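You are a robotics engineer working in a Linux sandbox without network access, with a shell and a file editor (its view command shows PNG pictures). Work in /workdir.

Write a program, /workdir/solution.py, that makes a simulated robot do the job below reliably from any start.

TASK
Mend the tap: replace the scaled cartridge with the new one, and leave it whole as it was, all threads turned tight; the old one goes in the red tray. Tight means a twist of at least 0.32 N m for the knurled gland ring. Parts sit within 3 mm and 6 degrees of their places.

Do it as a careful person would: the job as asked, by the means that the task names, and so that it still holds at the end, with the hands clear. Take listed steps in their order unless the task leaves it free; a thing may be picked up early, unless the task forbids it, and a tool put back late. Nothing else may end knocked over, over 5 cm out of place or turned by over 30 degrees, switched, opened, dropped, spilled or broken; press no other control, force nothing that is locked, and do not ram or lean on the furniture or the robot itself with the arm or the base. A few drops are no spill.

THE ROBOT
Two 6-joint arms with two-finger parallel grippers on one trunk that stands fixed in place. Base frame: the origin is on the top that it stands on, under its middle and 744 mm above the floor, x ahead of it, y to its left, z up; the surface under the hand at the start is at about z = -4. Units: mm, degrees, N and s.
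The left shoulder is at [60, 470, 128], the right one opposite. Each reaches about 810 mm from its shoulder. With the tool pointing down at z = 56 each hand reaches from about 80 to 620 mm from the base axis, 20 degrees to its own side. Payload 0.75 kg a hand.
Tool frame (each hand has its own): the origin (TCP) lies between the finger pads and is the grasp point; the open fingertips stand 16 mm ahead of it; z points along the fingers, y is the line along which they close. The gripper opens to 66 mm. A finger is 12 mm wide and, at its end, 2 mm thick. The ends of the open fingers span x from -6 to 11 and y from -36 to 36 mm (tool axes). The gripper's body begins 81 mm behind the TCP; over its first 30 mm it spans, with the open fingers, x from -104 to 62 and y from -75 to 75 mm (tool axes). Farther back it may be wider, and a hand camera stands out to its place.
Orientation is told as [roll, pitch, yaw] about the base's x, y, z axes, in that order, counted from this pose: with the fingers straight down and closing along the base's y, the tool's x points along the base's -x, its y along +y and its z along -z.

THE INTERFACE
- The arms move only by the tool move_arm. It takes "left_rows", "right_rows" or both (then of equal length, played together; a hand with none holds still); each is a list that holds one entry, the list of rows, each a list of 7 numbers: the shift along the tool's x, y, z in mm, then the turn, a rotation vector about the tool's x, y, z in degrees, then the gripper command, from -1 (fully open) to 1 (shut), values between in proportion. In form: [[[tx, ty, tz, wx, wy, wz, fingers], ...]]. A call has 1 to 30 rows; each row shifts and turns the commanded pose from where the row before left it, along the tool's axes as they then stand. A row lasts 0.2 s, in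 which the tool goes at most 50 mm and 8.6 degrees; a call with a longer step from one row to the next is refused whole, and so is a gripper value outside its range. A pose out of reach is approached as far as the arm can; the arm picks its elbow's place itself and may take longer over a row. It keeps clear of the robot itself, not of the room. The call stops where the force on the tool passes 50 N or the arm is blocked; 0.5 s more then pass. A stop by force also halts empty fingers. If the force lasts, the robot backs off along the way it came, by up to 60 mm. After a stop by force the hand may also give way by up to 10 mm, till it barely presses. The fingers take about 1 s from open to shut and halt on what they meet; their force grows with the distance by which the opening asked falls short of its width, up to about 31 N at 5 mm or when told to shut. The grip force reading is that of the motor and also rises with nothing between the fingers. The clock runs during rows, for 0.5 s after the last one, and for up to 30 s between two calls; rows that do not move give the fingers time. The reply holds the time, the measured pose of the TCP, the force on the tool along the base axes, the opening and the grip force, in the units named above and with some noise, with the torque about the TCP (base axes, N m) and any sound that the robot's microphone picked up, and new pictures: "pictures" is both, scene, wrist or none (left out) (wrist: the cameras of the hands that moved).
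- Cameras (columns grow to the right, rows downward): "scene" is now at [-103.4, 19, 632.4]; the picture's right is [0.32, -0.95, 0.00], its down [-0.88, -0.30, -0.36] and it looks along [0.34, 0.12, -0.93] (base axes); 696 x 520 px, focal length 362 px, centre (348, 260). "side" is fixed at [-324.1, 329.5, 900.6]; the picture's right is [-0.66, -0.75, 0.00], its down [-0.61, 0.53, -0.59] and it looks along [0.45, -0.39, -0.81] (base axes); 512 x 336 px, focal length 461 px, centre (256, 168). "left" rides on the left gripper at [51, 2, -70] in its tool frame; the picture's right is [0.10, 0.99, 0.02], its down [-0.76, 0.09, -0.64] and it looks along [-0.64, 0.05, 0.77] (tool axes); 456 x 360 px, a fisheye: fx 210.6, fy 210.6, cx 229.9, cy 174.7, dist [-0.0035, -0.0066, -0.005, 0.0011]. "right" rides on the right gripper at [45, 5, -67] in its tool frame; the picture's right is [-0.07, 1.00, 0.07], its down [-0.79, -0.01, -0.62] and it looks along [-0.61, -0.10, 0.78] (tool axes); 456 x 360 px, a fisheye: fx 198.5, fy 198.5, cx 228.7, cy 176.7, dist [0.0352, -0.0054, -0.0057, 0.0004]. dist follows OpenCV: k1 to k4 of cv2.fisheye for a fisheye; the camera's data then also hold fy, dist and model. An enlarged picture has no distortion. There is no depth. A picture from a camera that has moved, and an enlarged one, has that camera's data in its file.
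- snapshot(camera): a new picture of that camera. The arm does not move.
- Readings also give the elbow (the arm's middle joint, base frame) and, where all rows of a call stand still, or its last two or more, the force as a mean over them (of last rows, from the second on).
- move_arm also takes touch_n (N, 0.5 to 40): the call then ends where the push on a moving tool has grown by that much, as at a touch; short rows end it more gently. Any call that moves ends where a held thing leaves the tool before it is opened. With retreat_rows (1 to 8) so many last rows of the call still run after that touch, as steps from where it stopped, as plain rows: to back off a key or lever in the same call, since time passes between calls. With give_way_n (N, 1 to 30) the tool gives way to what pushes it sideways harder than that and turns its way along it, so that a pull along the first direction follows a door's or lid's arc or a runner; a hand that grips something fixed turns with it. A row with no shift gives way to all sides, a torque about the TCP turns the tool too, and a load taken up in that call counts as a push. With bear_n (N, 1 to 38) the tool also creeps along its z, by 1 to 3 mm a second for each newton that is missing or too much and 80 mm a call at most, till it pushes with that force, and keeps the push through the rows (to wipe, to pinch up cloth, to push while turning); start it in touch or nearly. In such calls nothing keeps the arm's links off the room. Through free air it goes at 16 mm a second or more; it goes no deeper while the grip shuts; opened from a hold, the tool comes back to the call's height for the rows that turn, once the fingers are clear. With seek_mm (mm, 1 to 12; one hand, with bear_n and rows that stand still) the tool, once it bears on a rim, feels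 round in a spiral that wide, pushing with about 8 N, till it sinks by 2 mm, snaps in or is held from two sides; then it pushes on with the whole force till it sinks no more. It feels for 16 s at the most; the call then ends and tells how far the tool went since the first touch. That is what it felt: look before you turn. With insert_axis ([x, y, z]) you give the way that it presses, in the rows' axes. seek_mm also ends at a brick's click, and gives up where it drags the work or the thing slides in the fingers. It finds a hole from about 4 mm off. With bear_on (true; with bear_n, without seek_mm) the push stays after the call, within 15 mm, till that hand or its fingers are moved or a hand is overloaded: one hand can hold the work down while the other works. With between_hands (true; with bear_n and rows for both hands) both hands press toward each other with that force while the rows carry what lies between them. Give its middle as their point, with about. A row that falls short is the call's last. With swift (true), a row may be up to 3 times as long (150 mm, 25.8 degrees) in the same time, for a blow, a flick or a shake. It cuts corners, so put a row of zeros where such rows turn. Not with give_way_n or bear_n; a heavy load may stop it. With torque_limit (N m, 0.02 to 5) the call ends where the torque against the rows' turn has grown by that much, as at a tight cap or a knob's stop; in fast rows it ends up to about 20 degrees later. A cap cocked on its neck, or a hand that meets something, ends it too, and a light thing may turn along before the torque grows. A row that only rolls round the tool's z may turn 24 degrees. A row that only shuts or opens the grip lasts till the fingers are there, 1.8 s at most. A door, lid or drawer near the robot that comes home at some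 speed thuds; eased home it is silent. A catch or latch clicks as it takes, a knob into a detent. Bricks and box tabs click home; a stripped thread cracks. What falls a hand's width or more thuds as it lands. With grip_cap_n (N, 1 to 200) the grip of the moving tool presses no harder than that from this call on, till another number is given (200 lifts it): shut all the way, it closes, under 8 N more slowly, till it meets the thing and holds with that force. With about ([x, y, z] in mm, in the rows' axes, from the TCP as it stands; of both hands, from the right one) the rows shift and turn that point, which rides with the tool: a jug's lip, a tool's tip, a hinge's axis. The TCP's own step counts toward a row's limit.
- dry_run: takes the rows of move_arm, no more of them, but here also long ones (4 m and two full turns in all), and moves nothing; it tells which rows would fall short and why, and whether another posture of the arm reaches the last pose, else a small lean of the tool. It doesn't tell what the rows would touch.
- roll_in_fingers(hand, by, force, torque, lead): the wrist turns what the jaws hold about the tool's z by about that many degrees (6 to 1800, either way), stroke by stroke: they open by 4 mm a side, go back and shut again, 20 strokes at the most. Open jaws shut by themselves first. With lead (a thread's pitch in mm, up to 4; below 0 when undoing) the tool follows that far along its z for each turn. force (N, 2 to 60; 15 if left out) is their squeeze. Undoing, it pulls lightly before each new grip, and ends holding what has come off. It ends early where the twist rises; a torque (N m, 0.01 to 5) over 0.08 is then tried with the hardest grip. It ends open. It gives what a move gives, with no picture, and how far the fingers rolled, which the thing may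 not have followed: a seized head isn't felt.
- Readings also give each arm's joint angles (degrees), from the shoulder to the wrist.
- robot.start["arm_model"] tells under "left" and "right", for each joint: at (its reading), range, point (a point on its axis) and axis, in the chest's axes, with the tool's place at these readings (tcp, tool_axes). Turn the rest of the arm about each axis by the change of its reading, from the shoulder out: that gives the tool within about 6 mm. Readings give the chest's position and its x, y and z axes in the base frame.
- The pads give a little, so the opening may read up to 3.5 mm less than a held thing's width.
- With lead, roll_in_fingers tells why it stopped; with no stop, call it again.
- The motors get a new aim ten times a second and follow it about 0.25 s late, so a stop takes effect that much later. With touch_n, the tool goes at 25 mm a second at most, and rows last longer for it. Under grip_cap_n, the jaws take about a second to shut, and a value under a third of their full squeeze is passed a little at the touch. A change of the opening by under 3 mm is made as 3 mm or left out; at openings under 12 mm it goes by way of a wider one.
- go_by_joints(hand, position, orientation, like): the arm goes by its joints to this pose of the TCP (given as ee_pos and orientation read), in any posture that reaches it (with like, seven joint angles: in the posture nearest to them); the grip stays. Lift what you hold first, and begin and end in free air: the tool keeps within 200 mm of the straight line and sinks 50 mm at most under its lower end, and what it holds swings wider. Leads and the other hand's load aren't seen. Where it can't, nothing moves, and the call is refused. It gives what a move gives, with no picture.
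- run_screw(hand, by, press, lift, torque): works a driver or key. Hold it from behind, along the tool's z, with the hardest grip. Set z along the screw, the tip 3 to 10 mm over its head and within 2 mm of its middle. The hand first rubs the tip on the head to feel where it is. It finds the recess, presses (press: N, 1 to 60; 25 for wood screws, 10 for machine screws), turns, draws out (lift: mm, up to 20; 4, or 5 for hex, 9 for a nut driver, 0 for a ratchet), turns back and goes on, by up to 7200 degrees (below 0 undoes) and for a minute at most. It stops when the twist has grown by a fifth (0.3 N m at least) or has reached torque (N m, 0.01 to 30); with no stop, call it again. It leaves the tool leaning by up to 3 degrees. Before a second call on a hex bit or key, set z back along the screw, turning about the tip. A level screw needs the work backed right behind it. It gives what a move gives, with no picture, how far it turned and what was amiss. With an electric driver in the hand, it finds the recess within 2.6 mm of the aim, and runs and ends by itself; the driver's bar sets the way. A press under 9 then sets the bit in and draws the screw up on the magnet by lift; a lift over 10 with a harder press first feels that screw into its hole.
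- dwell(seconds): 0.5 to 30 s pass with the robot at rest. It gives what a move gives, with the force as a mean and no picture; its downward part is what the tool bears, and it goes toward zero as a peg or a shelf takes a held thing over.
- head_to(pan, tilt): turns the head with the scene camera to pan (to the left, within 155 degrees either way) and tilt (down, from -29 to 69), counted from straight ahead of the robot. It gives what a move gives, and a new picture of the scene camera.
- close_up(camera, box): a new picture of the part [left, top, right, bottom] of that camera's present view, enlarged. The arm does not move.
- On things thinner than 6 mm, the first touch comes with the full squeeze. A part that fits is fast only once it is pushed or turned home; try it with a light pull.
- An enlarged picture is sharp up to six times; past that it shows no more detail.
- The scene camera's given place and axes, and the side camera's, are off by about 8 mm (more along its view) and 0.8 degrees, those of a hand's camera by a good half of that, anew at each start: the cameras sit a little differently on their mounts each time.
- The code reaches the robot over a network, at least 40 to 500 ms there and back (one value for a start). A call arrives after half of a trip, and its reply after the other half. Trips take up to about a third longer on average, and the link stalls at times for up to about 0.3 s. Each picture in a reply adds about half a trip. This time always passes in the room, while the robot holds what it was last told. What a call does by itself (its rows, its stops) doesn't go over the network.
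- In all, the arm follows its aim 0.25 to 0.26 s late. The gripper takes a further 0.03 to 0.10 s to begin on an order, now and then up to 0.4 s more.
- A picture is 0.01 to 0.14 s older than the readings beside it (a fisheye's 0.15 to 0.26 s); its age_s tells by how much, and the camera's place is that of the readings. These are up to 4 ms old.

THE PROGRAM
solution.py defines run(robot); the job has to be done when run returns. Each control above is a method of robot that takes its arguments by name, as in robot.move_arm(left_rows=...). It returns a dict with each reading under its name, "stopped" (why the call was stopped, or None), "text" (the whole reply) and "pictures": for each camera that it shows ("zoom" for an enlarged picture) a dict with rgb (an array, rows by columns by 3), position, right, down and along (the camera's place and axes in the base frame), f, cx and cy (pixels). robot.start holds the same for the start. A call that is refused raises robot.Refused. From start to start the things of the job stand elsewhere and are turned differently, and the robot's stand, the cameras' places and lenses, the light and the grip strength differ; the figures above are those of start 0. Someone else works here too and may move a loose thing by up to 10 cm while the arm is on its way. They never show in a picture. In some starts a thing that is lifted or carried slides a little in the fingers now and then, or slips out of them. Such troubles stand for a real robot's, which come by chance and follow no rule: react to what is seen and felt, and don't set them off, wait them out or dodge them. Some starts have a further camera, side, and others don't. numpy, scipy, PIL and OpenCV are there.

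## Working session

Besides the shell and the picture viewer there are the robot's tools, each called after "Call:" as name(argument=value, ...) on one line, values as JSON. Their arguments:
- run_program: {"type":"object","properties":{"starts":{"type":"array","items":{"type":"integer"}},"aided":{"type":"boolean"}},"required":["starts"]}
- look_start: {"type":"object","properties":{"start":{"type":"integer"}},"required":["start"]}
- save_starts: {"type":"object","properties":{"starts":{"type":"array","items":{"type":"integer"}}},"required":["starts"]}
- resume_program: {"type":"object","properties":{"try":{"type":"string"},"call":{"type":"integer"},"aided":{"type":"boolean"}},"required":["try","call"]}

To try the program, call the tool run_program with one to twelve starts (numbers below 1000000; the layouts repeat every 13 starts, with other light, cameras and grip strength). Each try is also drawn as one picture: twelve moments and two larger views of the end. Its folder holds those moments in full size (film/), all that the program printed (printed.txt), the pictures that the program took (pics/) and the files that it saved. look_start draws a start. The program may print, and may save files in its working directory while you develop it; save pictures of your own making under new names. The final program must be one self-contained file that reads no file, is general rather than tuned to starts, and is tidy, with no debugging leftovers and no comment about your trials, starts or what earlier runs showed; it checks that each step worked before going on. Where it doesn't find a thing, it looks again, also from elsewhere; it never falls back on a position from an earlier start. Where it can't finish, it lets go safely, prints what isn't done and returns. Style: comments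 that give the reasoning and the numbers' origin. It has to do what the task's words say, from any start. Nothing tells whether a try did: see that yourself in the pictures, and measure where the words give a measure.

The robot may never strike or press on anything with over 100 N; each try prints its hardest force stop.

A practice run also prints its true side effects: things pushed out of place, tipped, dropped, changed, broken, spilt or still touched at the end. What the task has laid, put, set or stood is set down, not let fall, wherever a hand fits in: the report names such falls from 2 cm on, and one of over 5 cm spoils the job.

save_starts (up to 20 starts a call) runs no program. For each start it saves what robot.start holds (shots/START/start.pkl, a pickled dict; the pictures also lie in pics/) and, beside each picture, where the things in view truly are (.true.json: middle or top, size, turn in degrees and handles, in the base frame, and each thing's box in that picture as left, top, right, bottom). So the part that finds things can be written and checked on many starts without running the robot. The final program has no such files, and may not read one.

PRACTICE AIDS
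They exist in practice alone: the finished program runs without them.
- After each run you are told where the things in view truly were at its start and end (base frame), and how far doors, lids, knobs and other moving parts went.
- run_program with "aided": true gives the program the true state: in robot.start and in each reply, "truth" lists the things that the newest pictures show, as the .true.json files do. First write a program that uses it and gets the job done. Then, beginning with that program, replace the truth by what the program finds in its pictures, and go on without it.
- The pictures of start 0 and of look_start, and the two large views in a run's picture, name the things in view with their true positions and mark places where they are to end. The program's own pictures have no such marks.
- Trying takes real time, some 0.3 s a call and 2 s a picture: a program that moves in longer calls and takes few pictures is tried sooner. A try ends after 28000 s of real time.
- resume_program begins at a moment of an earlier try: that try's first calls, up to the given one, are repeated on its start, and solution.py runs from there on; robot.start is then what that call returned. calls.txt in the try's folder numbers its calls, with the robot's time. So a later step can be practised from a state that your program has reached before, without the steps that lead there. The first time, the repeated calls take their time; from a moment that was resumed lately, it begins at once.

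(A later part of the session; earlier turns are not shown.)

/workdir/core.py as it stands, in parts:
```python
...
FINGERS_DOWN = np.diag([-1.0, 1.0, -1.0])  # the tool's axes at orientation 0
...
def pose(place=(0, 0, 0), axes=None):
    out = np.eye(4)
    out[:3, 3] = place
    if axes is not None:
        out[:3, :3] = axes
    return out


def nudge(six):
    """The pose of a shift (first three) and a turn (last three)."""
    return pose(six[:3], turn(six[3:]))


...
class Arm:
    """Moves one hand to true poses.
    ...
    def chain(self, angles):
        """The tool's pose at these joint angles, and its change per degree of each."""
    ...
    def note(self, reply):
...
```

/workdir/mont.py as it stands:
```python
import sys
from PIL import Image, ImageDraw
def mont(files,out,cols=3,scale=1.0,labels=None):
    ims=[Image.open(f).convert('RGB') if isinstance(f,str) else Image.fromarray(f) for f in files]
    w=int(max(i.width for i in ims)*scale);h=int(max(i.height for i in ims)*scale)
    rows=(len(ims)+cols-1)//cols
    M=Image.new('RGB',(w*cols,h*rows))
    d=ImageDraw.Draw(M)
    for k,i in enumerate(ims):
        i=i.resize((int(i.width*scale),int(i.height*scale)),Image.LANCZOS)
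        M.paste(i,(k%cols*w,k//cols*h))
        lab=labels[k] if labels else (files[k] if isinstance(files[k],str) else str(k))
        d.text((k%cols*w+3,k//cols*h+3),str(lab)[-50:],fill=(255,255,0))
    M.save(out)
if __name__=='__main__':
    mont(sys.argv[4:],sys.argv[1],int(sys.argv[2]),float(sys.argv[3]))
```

```bash
cd /workdir; sed 's/  */ /g; s/\[ /[/g; s/ \]/]/g' runs/006_start1/out.txt | sed 's/new:[^k]*//; s/red:.*//' | cut -c1-150 | head -150
```

```text
[0] l t 0.0 [300.3 469.9 325.3] [0.1 0.5 0.1] F [-0.8 0.5 -0.1] Tz -0.02 w 66.0 0.1
[0] r t 0.0 [274.5 -316.7 361.7] [-0.4 0.3 -0.1] F [-0.9 -0.3 0.] Tz 0.04 w 66.0 0.1
[1] l t 1.0 [265.3 441. 361.9] [0.4 1.7 0.2] F [0.3 1.4 -8.2] Tz -0.01 w 66.0 0.0
[2] r t 2.3 [266. -438.3 366.6] [-0.3 0.6 0.1] F [9.8 3.1 9.5] Tz -0.09 w 66.0 0.1
[4] sight share 0.99 moved [-0.11 -1.62 -6.61] [-0.62 0.14 -0.2]
[4] tap [116.76 -119.79 -3.21] 1.01
[4] TRUTH 
[4] GO [150 -300 340] 30
[5] r t 6.3 [150.4 -298.8 338.] [-0.1 0.4 29.8] F [1.6 -0.2 8.2] Tz 0.0 w 66.0 0.1
[5] GO [118.3 -109.82 248.92] 30
[6] r t 9.1 [117.7 -112.5 243.4] [-1. 0.9 30.2] F [-1.7 -14.3 -6.6] Tz 0.02 w 66.0 0.0
[7] sight share 1.0 moved [0.17 -1.1 0.09] [3.28 2.85 0.57]
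[7] GO [111.25 -123.27 192.47] -30
[8] r t 12.3 [111.9 -122.1 183.9] [-1.2 -0.3 -29.8] F [1.7 15.8 4.8] Tz 0.06 w 66.0 0.1
[9] sight share 1.0 moved [-1.27 -0.99 0.15] [-0.21 -1.49 0.41]
[10] survey [114.76 -122.9 -6.01] 100.66 [-0.04 6.15 6.1 -0.12 0.09 0.05 -0.04 -0.16 -0.26 -1.53 -0.71 -0.24]
[10] GO [153.99 -67.94 195.3] 20
[11] r t 15.3 [154.7 -68.2 192.1] [-0.7 0.2 20.1] F [-4.1 -17.4 -7.1] Tz -0.01 w 66.0 0.1
[12] sight share 1.0 moved [0.71 -0.54 -0.05] [0.22 0.37 -0.01]
[13] survey [115.56 -123.99 -5.88] 100.42 [-1.71 7.48 6.22 0.1 0.35 0.26 0. 0.18 -0.46 -1.72 -0.5 -0.16]
[13] GO [115.56 -123.99 179.9] 100
[14] r t 19.3 [114.8 -121.2 176.3] [-0.1 0.7 100.] F [2.4 15.6 5.3] Tz 0.0 w 66.0 0.1
[15] sight share 1.0 moved [-0.72 -1.44 -0.2] [-0.07 -0.27 -0.09]
[16] survey [113.15 -123.24 -4.15] 100.21 [-1.49 8.58 3.45 0.08 0.22 0.19 0.19 0.15 -0.08 -1.62 -1.01 0.25]
[16] GO [101.92 -192.48 136.15] 60
[17] r t 22.0 [101.7 -193.8 137.6] [0.3 -0.3 59.8] F [1.9 13.4 4.5] Tz 0.05 w 66.0 0.0
[18] sight share 0.84 moved [-0.89 -0.46 -0.62] [-0.17 -0.22 -0.02]
[19] survey [112.26 -123.74 -1.52] 99.9 [-1.47 9.79 2.03 0.09 0.2 0.18 0.31 -0.01 0.14 -1.62 -1.1 0.47]
[19] GO [104.18 -173.04 188.3] 20
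[20] r t 24.6 [104.6 -174.1 188.6] [0.1 -0.1 20.] F [-1.9 -12. -7.8] Tz 0.03 w 66.0 0.1
[20] GO [112.26 -123.74 173.31] 20
[21] r t 26.0 [111. -123.4 172.3] [0.1 -0.1 20.4] F [-3.1 -13.6 -4.5] Tz -0.02 w 66.0 0.1
[22] r t 27.0 [112.1 -123. 172.9] [0.1 -0.2 19.8] F [-2.6 -9.5 -4.9] Tz 0.01 w 66.0 0.1
[23] r t 28.0 [112.3 -122.9 173.8] [-0.1 -0.1 19.8] F [-2.7 -14.4 -6.7] Tz -0.04 w 66.0 0.3
[24] r t 29.0 [112.8 -123. 173.8] [-0. 0. 20.3] F [1.2 12.7 4.] Tz -0.02 w 66.0 0.0
[25] r t 30.0 [112.4 -123.2 173.7] [-0. 0.1 20.3] F [2.3 8.6 3.4] Tz 0.03 w 66.0 0.0
[26] r t 31.0 [112.3 -123.3 172.1] [-0.2 -0.1 19.8] F [3.1 13.1 4.8] Tz -0.01 w 66.0 0.1
[27] r t 32.0 [112.2 -123.2 172.1] [-0.2 -0.1 19.8] F [0.5 4.3 -1.] Tz -0.05 w 66.0 0.1
[28] sight share 1.0 moved [-0.34 0.48 0.37] [-0.15 -0.12 -0.02]
[28] GO [112.41 -123.82 163.55] 20
[29] r t 33.3 [112.1 -123.6 165.3] [0.2 0.2 19.9] F [-0.6 1.9 6.2] Tz -0.03 w 66.0 0.1
[30] r t 34.3 [112.5 -123.6 163.5] [-0.2 0. 20.2] F [1.9 3.6 6.9] Tz -0.02 w 66.0 0.0
[30] GO [112.41 -123.82 134.58] 20
[31] r t 36.7 [112.4 -123.2 136.4] [0.4 -0.3 19.8] F [0.6 2.6 7.1] Tz 0.07 w 66.0 0.1
[32] r t 37.7 [111.2 -123.7 134.2] [0.3 0.1 19.8] F [-1.6 1.2 3.] Tz -0.02 w 66.0 0.1
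[33] r t 38.7 [111.9 -122.8 136.2] [0.1 0.3 20.3] F [-3.3 -14.6 -4.8] Tz -0.03 w 66.0 0.1
[34] r t 39.7 [113.1 -124.1 133.4] [-0.1 0.1 20.] F [2.8 15.5 2.8] Tz 0.01 w 66.0 0.1
[35] r t 40.9 [111.3 -124.2 133.3] [-0.2 -0. 20.] F [1.6 0.6 -7.3] Tz -0.02 w 66.0 0.0
[36] r t 41.9 [111.7 -123.5 133.9] [-0.1 -0. 20.] F [-1.4 -0.7 -9.1] Tz -0.06 w 66.0 0.1
[37] r t 42.9 [113.1 -123.8 134.2] [-0.2 -0. 20.] F [-1.1 -1.1 -9.3] Tz -0.07 w 66.0 0.1
[39] TRUTH 
[40] r t 44.7 [113.1 -123.7 136.6] [0.1 0.2 19.9] F [-0.9 -3.8 -2.7] Tz -0.04 w 38.2 33.0 heard: pop
[42] r t 46.0 [112.8 -123.6 138.3] [-0.1 0.2 19.9] F [-0.3 -2.2 -9.1] Tz -0.01 w 38.2 33.0
[43] r t 47.2 [113.1 -123.8 139.1] [-0.1 0.3 19.9] F [0.2 -1. -11.5] Tz -0.03 w 38.2 33.0
[44] r t 48.5 [113. -123.7 141.3] [-0.2 0.2 19.9] F [-0.2 0.3 -9.9] Tz -0.08 w 38.2 33.1
[45] r t 49.6 [113.1 -123.7 143.4] [-0.1 0.2 20.] F [-0.7 1.5 -11.1] Tz 0.02 w 38.2 34.1
[46] r t 50.9 [113. -123.6 145.5] [-0.1 0.2 20.] F [0.5 1.2 -10.1] Tz 0.0 w 38.2 32.8
[47] r t 52.0 [113.3 -123.7 146.6] [-0.1 0.2 20.] F [-0.8 2.4 -10.] Tz -0.04 w 38.2 32.6
[48] r t 53.4 [112.9 -124.8 150.7] [-0.2 0.2 19.9] F [-0.4 -0.4 -10.7] Tz -0.04 w 38.2 32.8
[49] r t 55.0 [113. -124.9 155.1] [-0.3 0.3 19.8] F [0.5 -1.1 -10.1] Tz -0.01 w 38.2 32.7
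[49] GO [113.12 -123.69 171.61] 20
[50] r t 56.0 [113.3 -124.7 169.4] [-0.3 0.2 19.9] F [0.7 -0.2 -9.4] Tz -0.05 w 38.2 32.7
[52] TRUTH 
[52] GO [20. -220. 171.61] 60
[53] r t 58.5 [21.7 -221.8 173.5] [0.1 -0.5 59.7] F [-0.2 13.3 2.4] Tz -0.05 w 38.2 32.6
[53] GO [20. -220. 27.72] 60
[54] r t 61.3 [19.2 -217.9 30.6] [0.8 -0.6 60.2] F [-0.6 1. 6.5] Tz 0.06 w 38.2 33.1
[55] r t 62.5 [20.6 -220.6 27.3] [-0.2 0.2 60.2] F [1.8 -3.5 1.6] Tz -0.08 w 38.2 33.1
[56] r t 63.7 [19.7 -218.5 25.3] [0.1 -0.1 60.2] F [0.8 1.3 6.5] Tz -0.02 w 38.2 33.4
[57] r t 64.9 [19. -218.1 23.6] [0.1 -0.2 60.2] F [0.4 2.8 6.1] Tz 0.01 w 38.2 33.0
[58] r t 66.1 [19.5 -218.5 22.] [-0. -0.1 59.9] F [-1.4 0.2 5.5] Tz 0.01 w 38.2 33.3
[59] r t 67.3 [20.3 -218.6 20.4] [-0.1 0. 59.7] F [-0.1 0.6 5.9] Tz 0.02 w 38.2 32.9
[60] r t 68.5 [18.7 -219.3 19.4] [0. -0.2 60.] F [1.5 4.7 5.6] Tz -0.07 w 38.2 33.7
[62] r t 71.2 [18.9 -219.3 19.4] [0. -0.2 60.] F [0.1 -4.9 -2.1] Tz -0.08 w 66.0 0.0
[63] GO [20. -220. 69.72] 60
[64] r t 73.3 [20.2 -219.2 69.7] [-0.1 -0.1 59.6] F [-0.3 0.2 -11.3] Tz 0.01 w 66.0 0.1
[66] TRUTH 
[66] GO [20 -220 190] 60
[67] r t 75.4 [21. -220.3 189.6] [-0.2 0. 59.9] F [-1.3 0.6 -9.5] Tz -0.04 w 66.0 0.0
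[67] GO [112.41 -123.82 173.54] 20
[68] r t 77.6 [113.3 -124. 172.] [-0.1 0.3 20.] F [-3.1 -12.7 -3.8] Tz 0.05 w 66.0 0.1
[69] r t 78.6 [112.4 -123.1 172.7] [0.1 0.2 19.9] F [0.1 -4.1 -6.1] Tz 0.06 w 66.0 0.2
[70] r t 79.6 [112.1 -123.4 172.2] [-0. 0.1 19.9] F [3.5 13.8 4.5] Tz 0.02 w 66.0 0.1
[71] r t 80.6 [111.8 -124.1 171.9] [-0.2 0. 20.2] F [1. 4.5 -2.5] Tz 0.0 w 66.0 0.1
[72] r t 81.6 [111.3 -124.5 171.9] [-0.3 0.2 20.] F [-1.1 -2.5 -9.3] Tz 0.02 w 66.0 0.1
[73] r t 82.6 [111.9 -123.9 172.9] [-0.2 0.1 20.] F [-1.6 -2.5 -8.3] Tz -0.04 w 66.0 0.1
[74] r t 83.6 [112.9 -123.6 173.7] [0.1 0. 20.] F [1.1 13.4 2.2] Tz -0.03 w 66.0 0.1
[75] sight share 1.0 moved [-0.41 0.37 -0.21] [-0.15 -0.3 -0.02]
[77] GO [112.45 -123.79 105.28] 20
[78] r t 88.5 [111.8 -122. 109.1] [0.3 -0.1 20.2] F [1.8 3.1 6.1] Tz 0.02 w 66.0 0.0
[79] r t 89.8 [112.2 -123.7 106.4] [0.1 0. 20.] F [-0.6 2.7 5.6] Tz 0.03 w 66.0 0.1
[80] r t 90.7 [112.3 -123.6 106.3] [0.1 0. 20.] F [0.2 3.1 7.1] Tz 0.01 w 66.0 0.0
[81] r t 91.7 [113.6 -123.8 105.2] [-0.1 -0.3 20.] F [0.2 1. 5.9] Tz 0.01 w 66.0 0.0
[82] r t 92.7 [112.3 -124.2 105.1] [0. 0. 19.9] F [0.3 3.7 4.2] Tz 0.03 w 66.0 0.1
[83] r t 93.7 [111.9 -124.7 105.] [-0.2 0.1 20.2] F [-1.9 -13.7 -4.1] Tz -0.05 w 66.0 0.0
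[84] r t 94.7 [112.9 -123.7 105.3] [-0.1 -0.1 19.7] F [-0.4 -12.9 -1.5] Tz 0.05 w 66.0 0.2
[86] TRUTH 
[87] r t 96.4 [112.5 -123.2 105.6] [0.1 -0.1 19.6] F [-2.3 -16.4 0.6] Tz -0.03 w 45.2 32.8
[89] r t 97.7 [112.4 -123.2 105.6] [0.1 -0.1 31.] F [-1.3 -8.8 0.] Tz -0.07 w 45.2 33.2
[90] r t 100.3 [112.1 -123. 105.8] [0. -0.2 84.6] F [-1.5 -9.5 6.5] Tz -0.12 w 45.2 32.9
[91] r t 102.9 [111.7 -123.1 105.9] [-0.1 -0.2 137.9] F [-1.3 -9.4 6.1] Tz -0.15 w 45.2 32.9
[92] TRUTH 
[93] r t 105.1 [111.8 -123.1 105.9] [-0.1 -0.1 138.] F [-0.7 -0.9 -0.3] Tz 0.01 w 58.2 0.1
[93] GO [112.45 -123.79 105.95] 20
[94] r t 109.9 [112.2 -123.5 105.9] [0.1 -0.1 20.4] F [-1.6 -9.7 -2.6] Tz 0.02 w 58.2 0.1
[95] r t 111.6 [111.8 -123.6 105.9] [-0.1 -0.1 20.1] F [0.7 -2.3 1.4] Tz 0.01 w 45.2 32.6
[96] r t 112.8 [111.8 -123.7 105.9] [-0.1 -0.1 31.4] F [-0.8 -9.3 -0.1] Tz -0.09 w 45.2 33.0
[97] r t 115.4 [111.9 -123.7 106.2] [-0.1 0.1 85.] F [-3.3 -12.9 0.1] Tz -0.1 w 45.2 32.8
[98] r t 118.0 [112.1 -123.6 106.4] [0.1 0.3 138.5] F [-1.9 -12.9 0.4] Tz -0.09 w 45.2 33.0
[99] TRUTH 
[100] r t 120.2 [112.1 -123.7 106.4] [0.1 0.3 138.6] F [-0.1 -0.7 -0.2] Tz -0.03 w 58.2 0.1
[100] GO [112.45 -123.79 106.62] 20
[101] r t 125.0 [112.3 -123. 105.4] [-0.1 -0.3 19.6] F [3.5 14.6 1.1] Tz 0.01 w 58.2 0.1
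[102] r t 126.0 [111.7 -124. 105.9] [-0.1 -0.2 19.6] F [2.4 15.1 -2.2] Tz 0.0 w 58.2 0.0
[103] r t 127.0 [111.8 -125.6 105.8] [-0.4 0.3 20.2] F [-1.3 -0.5 -7.6] Tz 0.01 w 58.2 0.0
[104] r t 128.0 [113.5 -122.5 107.8] [0.1 -0.5 20.3] F [-0.1 2.6 -4.5] Tz -0.04 w 58.2 0.0
[105] r t 129.0 [113.2 -124.3 106.7] [-0.1 -0. 19.8] F [-0.2 6.4 3.5] Tz 0.0 w 58.2 0.1
[106] r t 129.9 [110.3 -124.8 106.5] [-0.3 0.1 20.3] F [1.4 0.9 3.4] Tz -0.02 w 58.2 0.1
[107] r t 130.9 [111.7 -123.3 106.9] [-0.2 0.1 20.4] F [-2.8 -14. -3.4] Tz -0.02 w 58.2 0.0
[108] r t 132.3 [111.6 -123.4 106.9] [-0.2 0.1 20.4] F [-2.3 -9.5 0.1] Tz -0.02 w 45.2 32.8
[109] r t 133.5 [111.7 -123.4 106.9] [-0.2 0.2 31.9] F [-1.6 -4.7 7.8] Tz -0.07 w 45.2 33.0
[110] r t 136.1 [111.9 -123.5 107.] [0.1 0.2 85.3] F [-2.9 -10.8 2.8] Tz -0.03 w 45.2 32.8
[111] r t 138.7 [112.3 -123.4 107.1] [0.3 -0. 139.2] F [-1.7 -13. 4.1] Tz -0.05 w 45.2 33.3
[112] TRUTH 
[113] r t 140.5 [112.3 -123.4 107.2] [0.3 -0. 139.2] F [0.2 -1.5 -1.5] Tz 0.01 w 58.2 0.1
[113] GO [112.45 -123.79 107.29] 20
[114] r t 145.3 [113.2 -122.5 107.1] [0.1 -0.1 20.5] F [2.1 11.1 0.7] Tz 0.04 w 58.2 0.0
[115] r t 146.3 [112.7 -123.9 106.3] [-0.2 0.2 19.9] F [3.2 13. -1.8] Tz 0.06 w 58.2 0.1
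[116] r t 147.3 [112.2 -123.3 106.4] [-0.1 0. 19.9] F [2.6 13.5 1.5] Tz 0.01 w 58.2 0.1
[117] r t 148.5 [112.8 -123.7 106.4] [-0.1 0.2 19.9] F [-0.2 10.4 -2.7] Tz -0.02 w 58.2 0.1
[118] r t 149.5 [112.7 -124.4 106.2] [-0.3 0.3 19.9] F [0.3 7. -5.] Tz 0.0 w 58.2 0.1
[119] r t 150.5 [112.3 -124.4 107.4] [-0.2 0.1 19.9] F [2.9 14.7 -0.1] Tz -0.01 w 58.2 0.1
[120] r t 151.5 [111.7 -124.4 107.4] [-0.2 -0. 20.] F [2.8 11.4 0.8] Tz -0.06 w 58.2 0.0
[121] r t 153.2 [111.4 -123.6 107.3] [0. -0.1 20.2] F [1. 15.6 0.7] Tz -0.01 w 45.0 32.7
[122] r t 154.4 [111.5 -123.7 107.4] [-0.1 -0.1 32.1] F [1.9 12.3 0.6] Tz -0.12 w 45.0 33.0
[123] r t 156.9 [111.9 -124.1 107.5] [-0.2 -0. 86.2] F [2. 11.9 2.2] Tz -0.02 w 45.0 32.9
[124] r t 159.6 [112.6 -123.7 107.6] [-0.2 0.1 140.2] F [2.5 9.7 1.1] Tz -0.02 w 45.0 32.8
[125] TRUTH 
[126] r t 161.3 [112.5 -123.6 107.6] [-0.2 0.1 140.3] F [-0.3 -0.7 -0.4] Tz 0.01 w 58.0 0.1
[126] GO [112.45 -123.79 107.96] 20
[127] r t 166.3 [112.3 -124.4 106.] [-0.3 0.1 20.] F [-1.1 -7. 0.6] Tz 0.07 w 58.0 0.0
[128] r t 167.3 [112.6 -124.4 106.4] [-0.4 0.1 20.] F [-0.4 0.4 -7.6] Tz -0.02 w 58.0 0.1
[129] r t 168.3 [112.6 -123.3 107.2] [-0.2 -0. 20.] F [-0.7 -2.2 -7.2] Tz -0.02 w 58.0 0.1
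[130] r t 169.3 [112. -121.5 108.5] [0.5 -0.1 20.] F [1.7 12. -1.3] Tz 0.05 w 58.0 0.0
[131] r t 170.3 [112.7 -123.4 108.] [0.3 -0.2 20.] F [1.5 16. -0.3] Tz -0.08 w 58.0 0.0
[132] r t 171.7 [112.9 -123.2 107.9] [0.3 -0.3 20.1] F [1.8 12.2 -0.1] Tz 0.02 w 45.2 32.4
[133] r t 172.9 [112.8 -123.1 108.] [0.3 -0.4 31.5] F [2.2 16.3 0.] Tz -0.08 w 45.2 32.6
[134] r t 175.5 [112.1 -122.7 108.1] [0. -0.6 85.3] F [1.4 14.2 -0.4] Tz -0.06 w 45.2 32.8
[135] r t 178.1 [111.5 -122.9 108.3] [-0.3 -0.4 139.2] F [0.3 12.9 0.3] Tz -0.01 w 45.2 33.1
[136] TRUTH 
```

```bash
cd /workdir; grep TRUTH runs/006_start1/out.txt | sed 's/red:[^a-z]*y[-0-9]* tNone//' | cut -c1-170| tail -11; cat > pics.py <<'E'
import sys,pickle
from mont import mont
L=pickle.load(open(sys.argv[1]+'/log.pkl','rb'))
ims=[];lab=[]
for a in sys.argv[4:]:
    rg=range(int(a.split('-')[0]),int(a.split('-')[-1])+1)
    for i in rg:
        if i<len(L):
            for c,p in L[i]['r']['pictures'].items():
                im=p['rgb']
                if c=='zoom' and im.shape[1]==696: im=im[32:488,120:576]
                ims.append(im);lab.append(f"{i} {L[i]['k'].get('camera',c)}")
mont(ims,'tmp/a.png',int(sys.argv[2]),float(sys.argv[3]),lab)
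E
python3 pics.py runs/006_start1 5 0.85 38-92 155-163
```

```text
[39] TRUTH  blue:[107, -121, 121] y-99 t0 knurled:[107, -121, 89] y-99 t0 new:[67, -342, 23] y-125 t0
[52] TRUTH  scaled:[107, -121, 92] y-99 t0 blue:[107, -122, 156] y-99 t0 knurled:[107, -121, 89] y-99 t0 new:[67, -342, 23] y-125 t0
[66] TRUTH  blue:[14, -218, 4] y-60 t0 knurled:[107, -121, 89] y-99 t0 new:[67, -342, 23] y-125 t0
[86] TRUTH  scaled:[107, -121, 92] y-99 t0 blue:[14, -218, 4] y-60 t0 knurled:[107, -121, 89] y-99 t0 new:[67, -342, 23] y-125 t0
[92] TRUTH  scaled:[107, -121, 92] y-99 t0 blue:[14, -218, 4] y-60 t0 knurled:[107, -121, 90] y20 t0 new:[67, -342, 23] y-125 t0
[99] TRUTH  scaled:[107, -121, 92] y-99 t0 blue:[14, -218, 4] y-60 t0 knurled:[107, -121, 90] y138 t0 new:[67, -342, 23] y-125 t0
[112] TRUTH  scaled:[107, -121, 92] y-99 t0 blue:[14, -218, 4] y-60 t0 knurled:[107, -121, 91] y-103 t0 new:[67, -342, 23] y-125 t0
[125] TRUTH  scaled:[107, -121, 92] y-99 t0 blue:[14, -218, 4] y-60 t0 knurled:[107, -121, 91] y18 t0 new:[67, -342, 23] y-125 t0
[136] TRUTH  scaled:[107, -121, 92] y-99 t0 blue:[14, -218, 4] y-60 t0 knurled:[107, -121, 92] y137 t0 new:[67, -342, 23] y-125 t0
[149] TRUTH  scaled:[107, -121, 92] y-99 t0 blue:[14, -218, 4] y-60 t0 knurled:[107, -121, 92] y-104 t0 new:[67, -342, 23] y-125 t0
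[157] TRUTH  scaled:[107, -121, 92] y-99 t0 blue:[14, -218, 4] y-60 t0 knurled:[107, -121, 93] y16 t0 new:[67, -342, 23] y-125 t0
```

View /workdir/tmp/a.png

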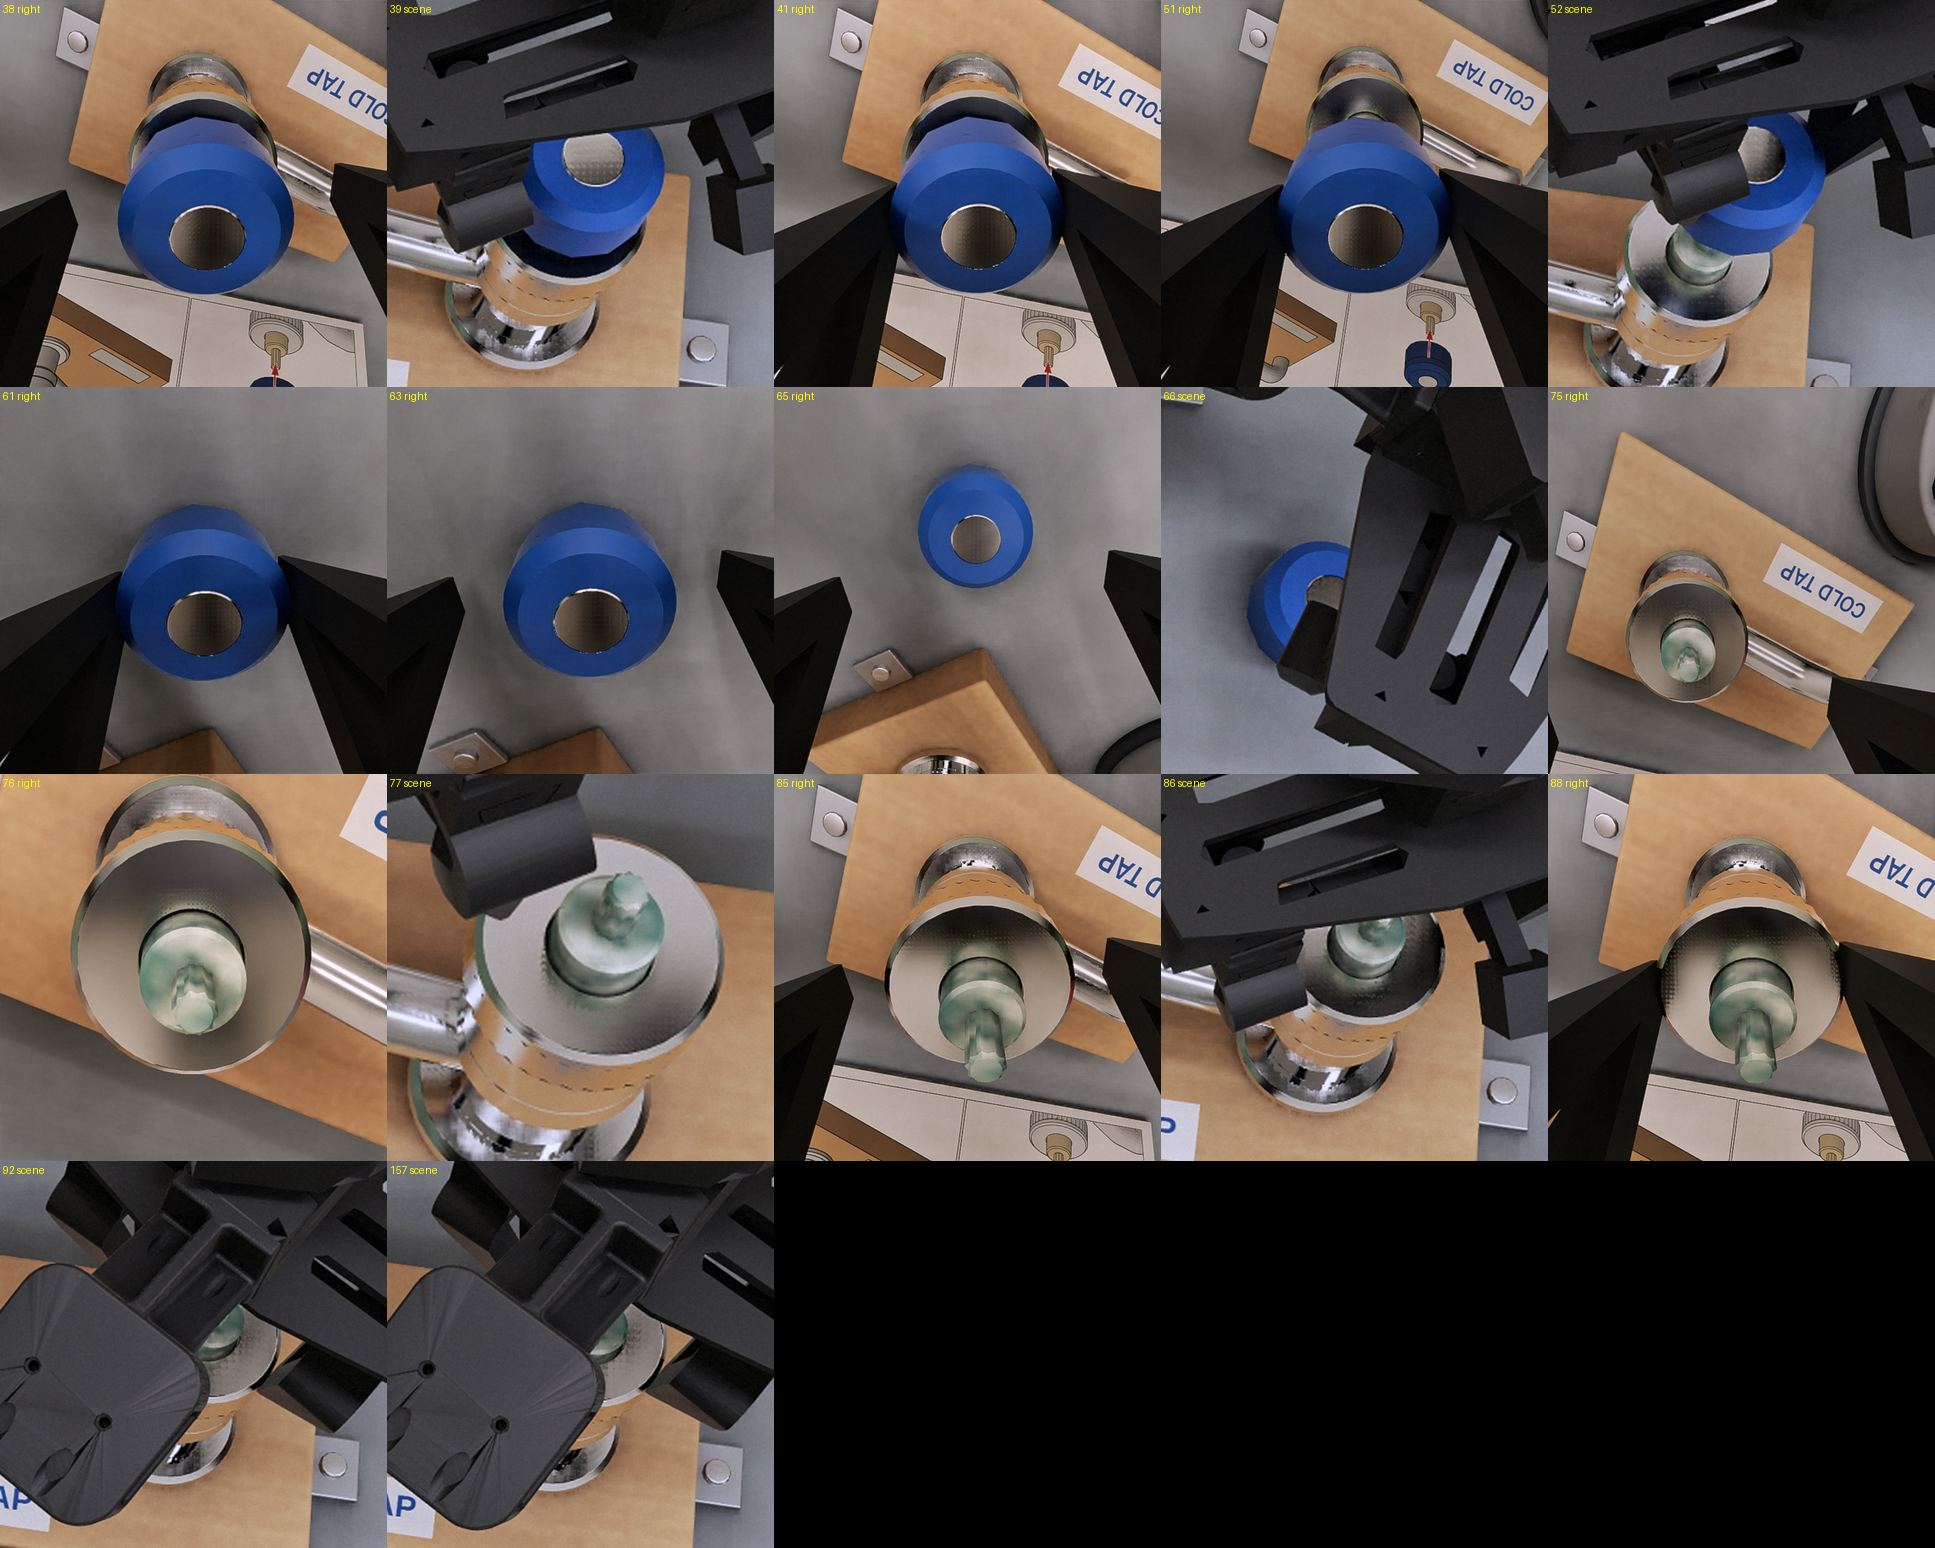

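```bash
cd /workdir; cat > joints.py <<'E'
from core import *
import pickle,sys,types
np.set_printoptions(precision=2,suppress=True,linewidth=200,formatter={'float':lambda x:'%5.2f'%x})
def table(run,h):
    L=pickle.load(open(run+'/log.pkl','rb'))
    a=Arm(types.SimpleNamespace(start=L[0]['r']),h);out=[]
    for i,e in enumerate(L):
        n,k,r=e['n'],e['k'],e['r']
        q0=a.motors;c0=a.lag()+q0
        if n=='go_by_joints' and k['hand']==h:
            a.command=pose(k['position'],Rotation.from_euler('xyz',k['orientation'],degrees=True).as_matrix()@FINGERS_DOWN)
        elif n=='move_arm' and h+'_rows' in k:
            for row in k[h+'_rows'][0]: a.command=a.command@nudge(np.array(row[:6]))
        else: continue
        a.note(r)
        if r['stopped']: a.command=a.read
        J=a.chain(a.motors)[1]
        tau=np.r_[(-J[:3].T@a.force*.0573)[:3],(-J[3:].T@a.torque)[3:]]
        out.append((i,a.lag()+a.motors-c0,a.motors-q0,a.lag(),tau))
    return out
if __name__=='__main__':
    for i,dc,dq,lag,tau in table(sys.argv[1],sys.argv[2]):
        if any(int(s.split('-')[0])<=i<=int(s.split('-')[1]) for s in sys.argv[3:]):
            print('%3d'%i,' | '.join('%5.2f %5.2f %5.2f %4.1f'%(dc[j],dq[j],lag[j],tau[j]) for j in (0,1,2,3,4)))
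E
python3 joints.py runs/006_start1 right 20-49 68-74 91-94 99-107
```

```text
 20  0.07  0.02  0.08 -0.1 |  3.12  1.78 -0.03 -1.6 | -12.75 -11.88 -0.94 -5.3 | -0.20 -0.18 -0.04  0.0 | 10.76 10.43  0.13  0.4
 21 -0.03  0.20 -0.14 -0.4 |  9.84  9.98 -0.17 -0.9 | -7.90 -7.80 -1.04 -4.9 |  0.03  0.01 -0.02  0.1 | -2.22 -2.17  0.08 -0.2
 22 -0.20 -0.12 -0.22 -0.4 |  0.00  0.04 -0.21 -1.3 | -0.09 -0.17 -0.96 -3.9 |  0.02 -0.08  0.09  0.1 |  0.32  0.06  0.33  0.2
 23 -0.06 -0.03 -0.25 -0.2 | -0.04  0.14 -0.38 -1.6 | -0.03 -0.34 -0.65 -5.7 |  0.03 -0.01  0.12  0.0 |  0.19  0.42  0.10  0.4
 24 -0.07 -0.16 -0.17 -0.2 | -1.21 -0.02 -1.57  0.8 |  0.90  0.03  0.23  4.4 |  0.12  0.13  0.12  0.1 | -0.28 -0.03 -0.15 -0.3
 25  0.33  0.01  0.15  0.4 | -0.08  0.01 -1.65  0.8 |  0.19  0.02  0.40  3.2 | -0.01  0.09  0.02  0.1 | -0.16  0.03 -0.34 -0.3
 26  0.07  0.16  0.06  0.4 | -0.08  0.06 -1.79  1.1 |  0.17  0.24  0.34  4.8 | -0.15 -0.26  0.13 -0.1 | -0.17 -0.24 -0.28 -0.4
 27 -0.32  0.02 -0.28 -0.0 | -0.11  0.02 -1.92 -0.5 |  0.03 -0.02  0.38  0.8 |  0.15  0.00  0.28 -0.1 |  0.03  0.00 -0.25  0.1
 29 -0.13 -0.25 -0.16 -0.3 |  1.76  0.06 -0.21  2.1 |  1.38  1.26  0.51  2.3 |  0.18  0.47 -0.01  0.1 | -1.81 -1.52 -0.54 -0.4
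 30  0.34  0.15  0.03  0.5 |  0.04  0.25 -0.43  2.3 |  0.12  0.05  0.58  3.0 | -0.18 -0.38  0.18 -0.1 | -0.19 -0.04 -0.69 -0.4
 31 -0.04  0.04 -0.06  0.1 |  1.19  0.94 -0.18  2.4 |  4.12  4.23  0.47  2.8 | -0.03 -0.02  0.17  0.1 | -5.62 -5.90 -0.41 -0.4
 32 -0.20  0.01 -0.26 -0.6 |  0.14  0.17 -0.21  1.0 | -0.01  0.22  0.24  1.1 |  0.13  0.32 -0.02  0.1 |  0.73 -0.11  0.44  0.4
 33 -0.09 -0.13 -0.22 -0.4 | -0.00  0.25 -0.46 -1.5 | -1.33 -0.70 -0.39 -5.7 | -0.03  0.07 -0.12  0.0 |  0.25  0.74 -0.06  0.4
 34  0.28 -0.08  0.13  0.2 | -1.48  0.01 -1.94  0.9 |  1.28  0.55  0.34  5.4 | -0.25 -0.27 -0.09 -0.1 | -0.78 -0.49 -0.35 -0.4
 35  0.11  0.37 -0.12  0.5 | -0.04 -0.04 -1.95 -2.5 | -0.86  0.06 -0.59 -1.8 |  0.00 -0.13  0.05 -0.1 |  0.43  0.00  0.07  0.0
 36 -0.35 -0.07 -0.40 -0.4 | -0.04  0.04 -2.03 -3.2 | -0.10 -0.18 -0.51 -2.8 |  0.10  0.05  0.10 -0.1 |  0.07  0.05  0.10  0.4
 37 -0.16 -0.21 -0.35 -0.3 | -0.04  0.02 -2.10 -3.2 |  0.03 -0.09 -0.39 -3.0 |  0.10 -0.06  0.25 -0.1 |  0.03  0.16 -0.04  0.4
 40  0.00 -0.18 -0.17 -0.1 | -0.00 -0.22 -1.87 -0.9 | -0.00 -0.20 -0.19 -1.9 | -0.00  0.33 -0.08 -0.1 |  0.00  0.26 -0.30  0.4
 42  0.18  0.11 -0.09  0.0 | -0.25  0.02 -2.14 -3.1 | -0.53 -0.37 -0.35 -3.2 | -0.17 -0.10 -0.15 -0.1 |  0.78  0.52 -0.04  0.5
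 43 -0.00 -0.10  0.00  0.1 | -0.11 -0.04 -2.21 -4.0 | -0.27 -0.11 -0.51 -3.5 | -0.00  0.09 -0.23 -0.1 |  0.38  0.20  0.13  0.4
 44  0.00  0.05 -0.04 -0.1 | -0.11 -0.05 -2.27 -3.4 | -0.27 -0.38 -0.40 -2.7 | -0.00 -0.05 -0.18 -0.1 |  0.38  0.51 -0.00  0.4
 45  0.00 -0.03 -0.01 -0.3 | -0.11 -0.16 -2.21 -3.9 | -0.27 -0.22 -0.45 -2.8 | -0.00  0.04 -0.23  0.0 |  0.38  0.30  0.07  0.5
 46 -0.00  0.02 -0.03  0.1 | -0.10 -0.09 -2.22 -3.5 | -0.27 -0.30 -0.42 -2.5 | -0.00 -0.00 -0.22  0.0 |  0.38  0.40  0.05  0.5
 47  0.00 -0.05  0.02 -0.4 | -0.10 -0.06 -2.26 -3.5 | -0.27 -0.14 -0.55 -2.2 | -0.00 -0.00 -0.22 -0.0 |  0.38  0.21  0.22  0.5
 48 -0.00  0.06 -0.04 -0.1 | -0.15 -0.35 -2.05 -3.7 | -0.42 -0.38 -0.59 -3.2 | -0.00 -0.05 -0.17 -0.1 |  0.56  0.82 -0.04  0.4
 49 -0.00 -0.04  0.00  0.2 | -0.23 -0.14 -2.15 -3.5 | -0.71 -0.70 -0.59 -3.2 | -0.00  0.03 -0.20 -0.0 |  0.94  0.97 -0.07  0.4
 68 -17.67 -17.89 -0.01 -0.4 | 19.81 18.84 -0.42 -0.7 | -15.88 -15.82 -0.63 -4.4 |  0.12  0.38  0.02  0.1 | -2.95 -2.96 -0.03 -0.2
 69  0.48  0.19  0.28  0.2 | -1.07  0.02 -1.52 -1.9 | -0.04 -0.17 -0.51 -2.8 | -0.28 -0.03 -0.22 -0.1 |  0.08 -0.00  0.05 -0.0
 70  0.06  0.12  0.22  0.5 | -0.12 -0.02 -1.62  0.9 |  0.58  0.12 -0.04  4.9 | -0.20 -0.14 -0.29 -0.1 |  0.09 -0.06  0.21 -0.4
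 71 -0.02  0.14  0.07  0.1 | -0.10 -0.04 -1.68 -1.1 | -0.51  0.10 -0.65  0.5 | -0.05 -0.19 -0.14 -0.1 |  0.14  0.07  0.28 -0.2
 72 -0.28 -0.00 -0.21 -0.3 | -0.06  0.03 -1.77 -3.1 | -0.13 -0.03 -0.75 -3.4 |  0.31  0.13  0.03  0.1 |  0.08  0.18  0.18  0.4
 73 -0.13 -0.06 -0.28 -0.4 | -0.08  0.00 -1.86 -2.8 | -0.10 -0.20 -0.65 -3.1 | -0.03 -0.04  0.04 -0.1 | -0.31  0.06 -0.19  0.1
 74 -0.08 -0.19 -0.17 -0.3 | -0.08 -0.14 -1.79  0.1 |  0.65  0.01 -0.02  4.0 |  0.01  0.06 -0.00 -0.1 | -0.15 -0.17 -0.16 -0.5
 91 -0.00  0.06 -0.28  0.0 | -0.00 -0.06 -0.31  1.9 |  0.00  0.06 -0.62 -1.4 | -0.00 -0.02  0.05 -0.3 | -0.00 -0.05 -0.32  0.2
 93  0.00  0.03 -0.31 -0.2 | -0.00  0.04 -0.34 -0.1 |  0.00 -0.05 -0.57 -0.4 |  0.00 -0.09  0.14  0.1 |  0.00  0.07 -0.39  0.1
 94 -0.04 -0.09 -0.26 -0.1 | -0.01 -0.05 -0.30 -1.1 |  0.00  0.07 -0.63 -3.8 | -0.00  0.08  0.06  0.1 |  0.61 -0.00  0.22  0.4
100  0.00 -0.00 -0.37 -0.0 |  0.00 -0.02 -0.43 -0.1 |  0.00  0.02 -0.36 -0.3 | -0.00 -0.00  0.30  0.0 |  0.00 -0.00 -0.25  0.1
101 -0.03  0.04 -0.44  0.5 | -1.40  0.03 -1.87  0.7 |  0.77  0.16  0.24  5.1 |  0.06 -0.03  0.40 -0.1 | -0.34 -0.47 -0.12 -0.4
102 -0.17  0.02 -0.63  0.1 | -0.08 -0.20 -1.75 -0.4 | -0.03  0.15  0.07  4.3 |  0.26  0.09  0.57  0.1 |  0.61  0.10  0.40  0.4
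103 -0.18 -0.20 -0.60 -0.4 |  0.02  0.04 -1.77 -2.6 | -0.80 -0.04 -0.70 -2.3 |  0.14  0.30  0.41  0.1 |  0.12  0.52 -0.01  0.1
104 -0.03  0.05 -0.68 -0.2 | -0.02 -0.06 -1.72 -1.5 | -0.09 -0.33 -0.45 -0.4 | -0.49 -0.49  0.42 -0.1 | -0.49 -0.43 -0.07 -0.3
105  0.05 -0.20 -0.43 -0.4 |  1.40  0.01 -0.33  1.3 |  0.86  0.22  0.18  2.9 |  0.43  0.37  0.47  0.1 |  0.22  0.18 -0.02  0.2
106  0.62  0.47 -0.28  0.4 |  0.03 -0.00 -0.29  1.2 | -0.03  0.05  0.10  1.3 |  0.03 -0.01  0.51  0.0 | -0.14  0.18 -0.34 -0.2
107 -0.52 -0.22 -0.58 -0.3 |  0.04  0.21 -0.47 -1.5 | -0.63 -0.36 -0.18 -5.4 |  0.07  0.04  0.53  0.1 | -0.22  0.06 -0.63  0.2
```

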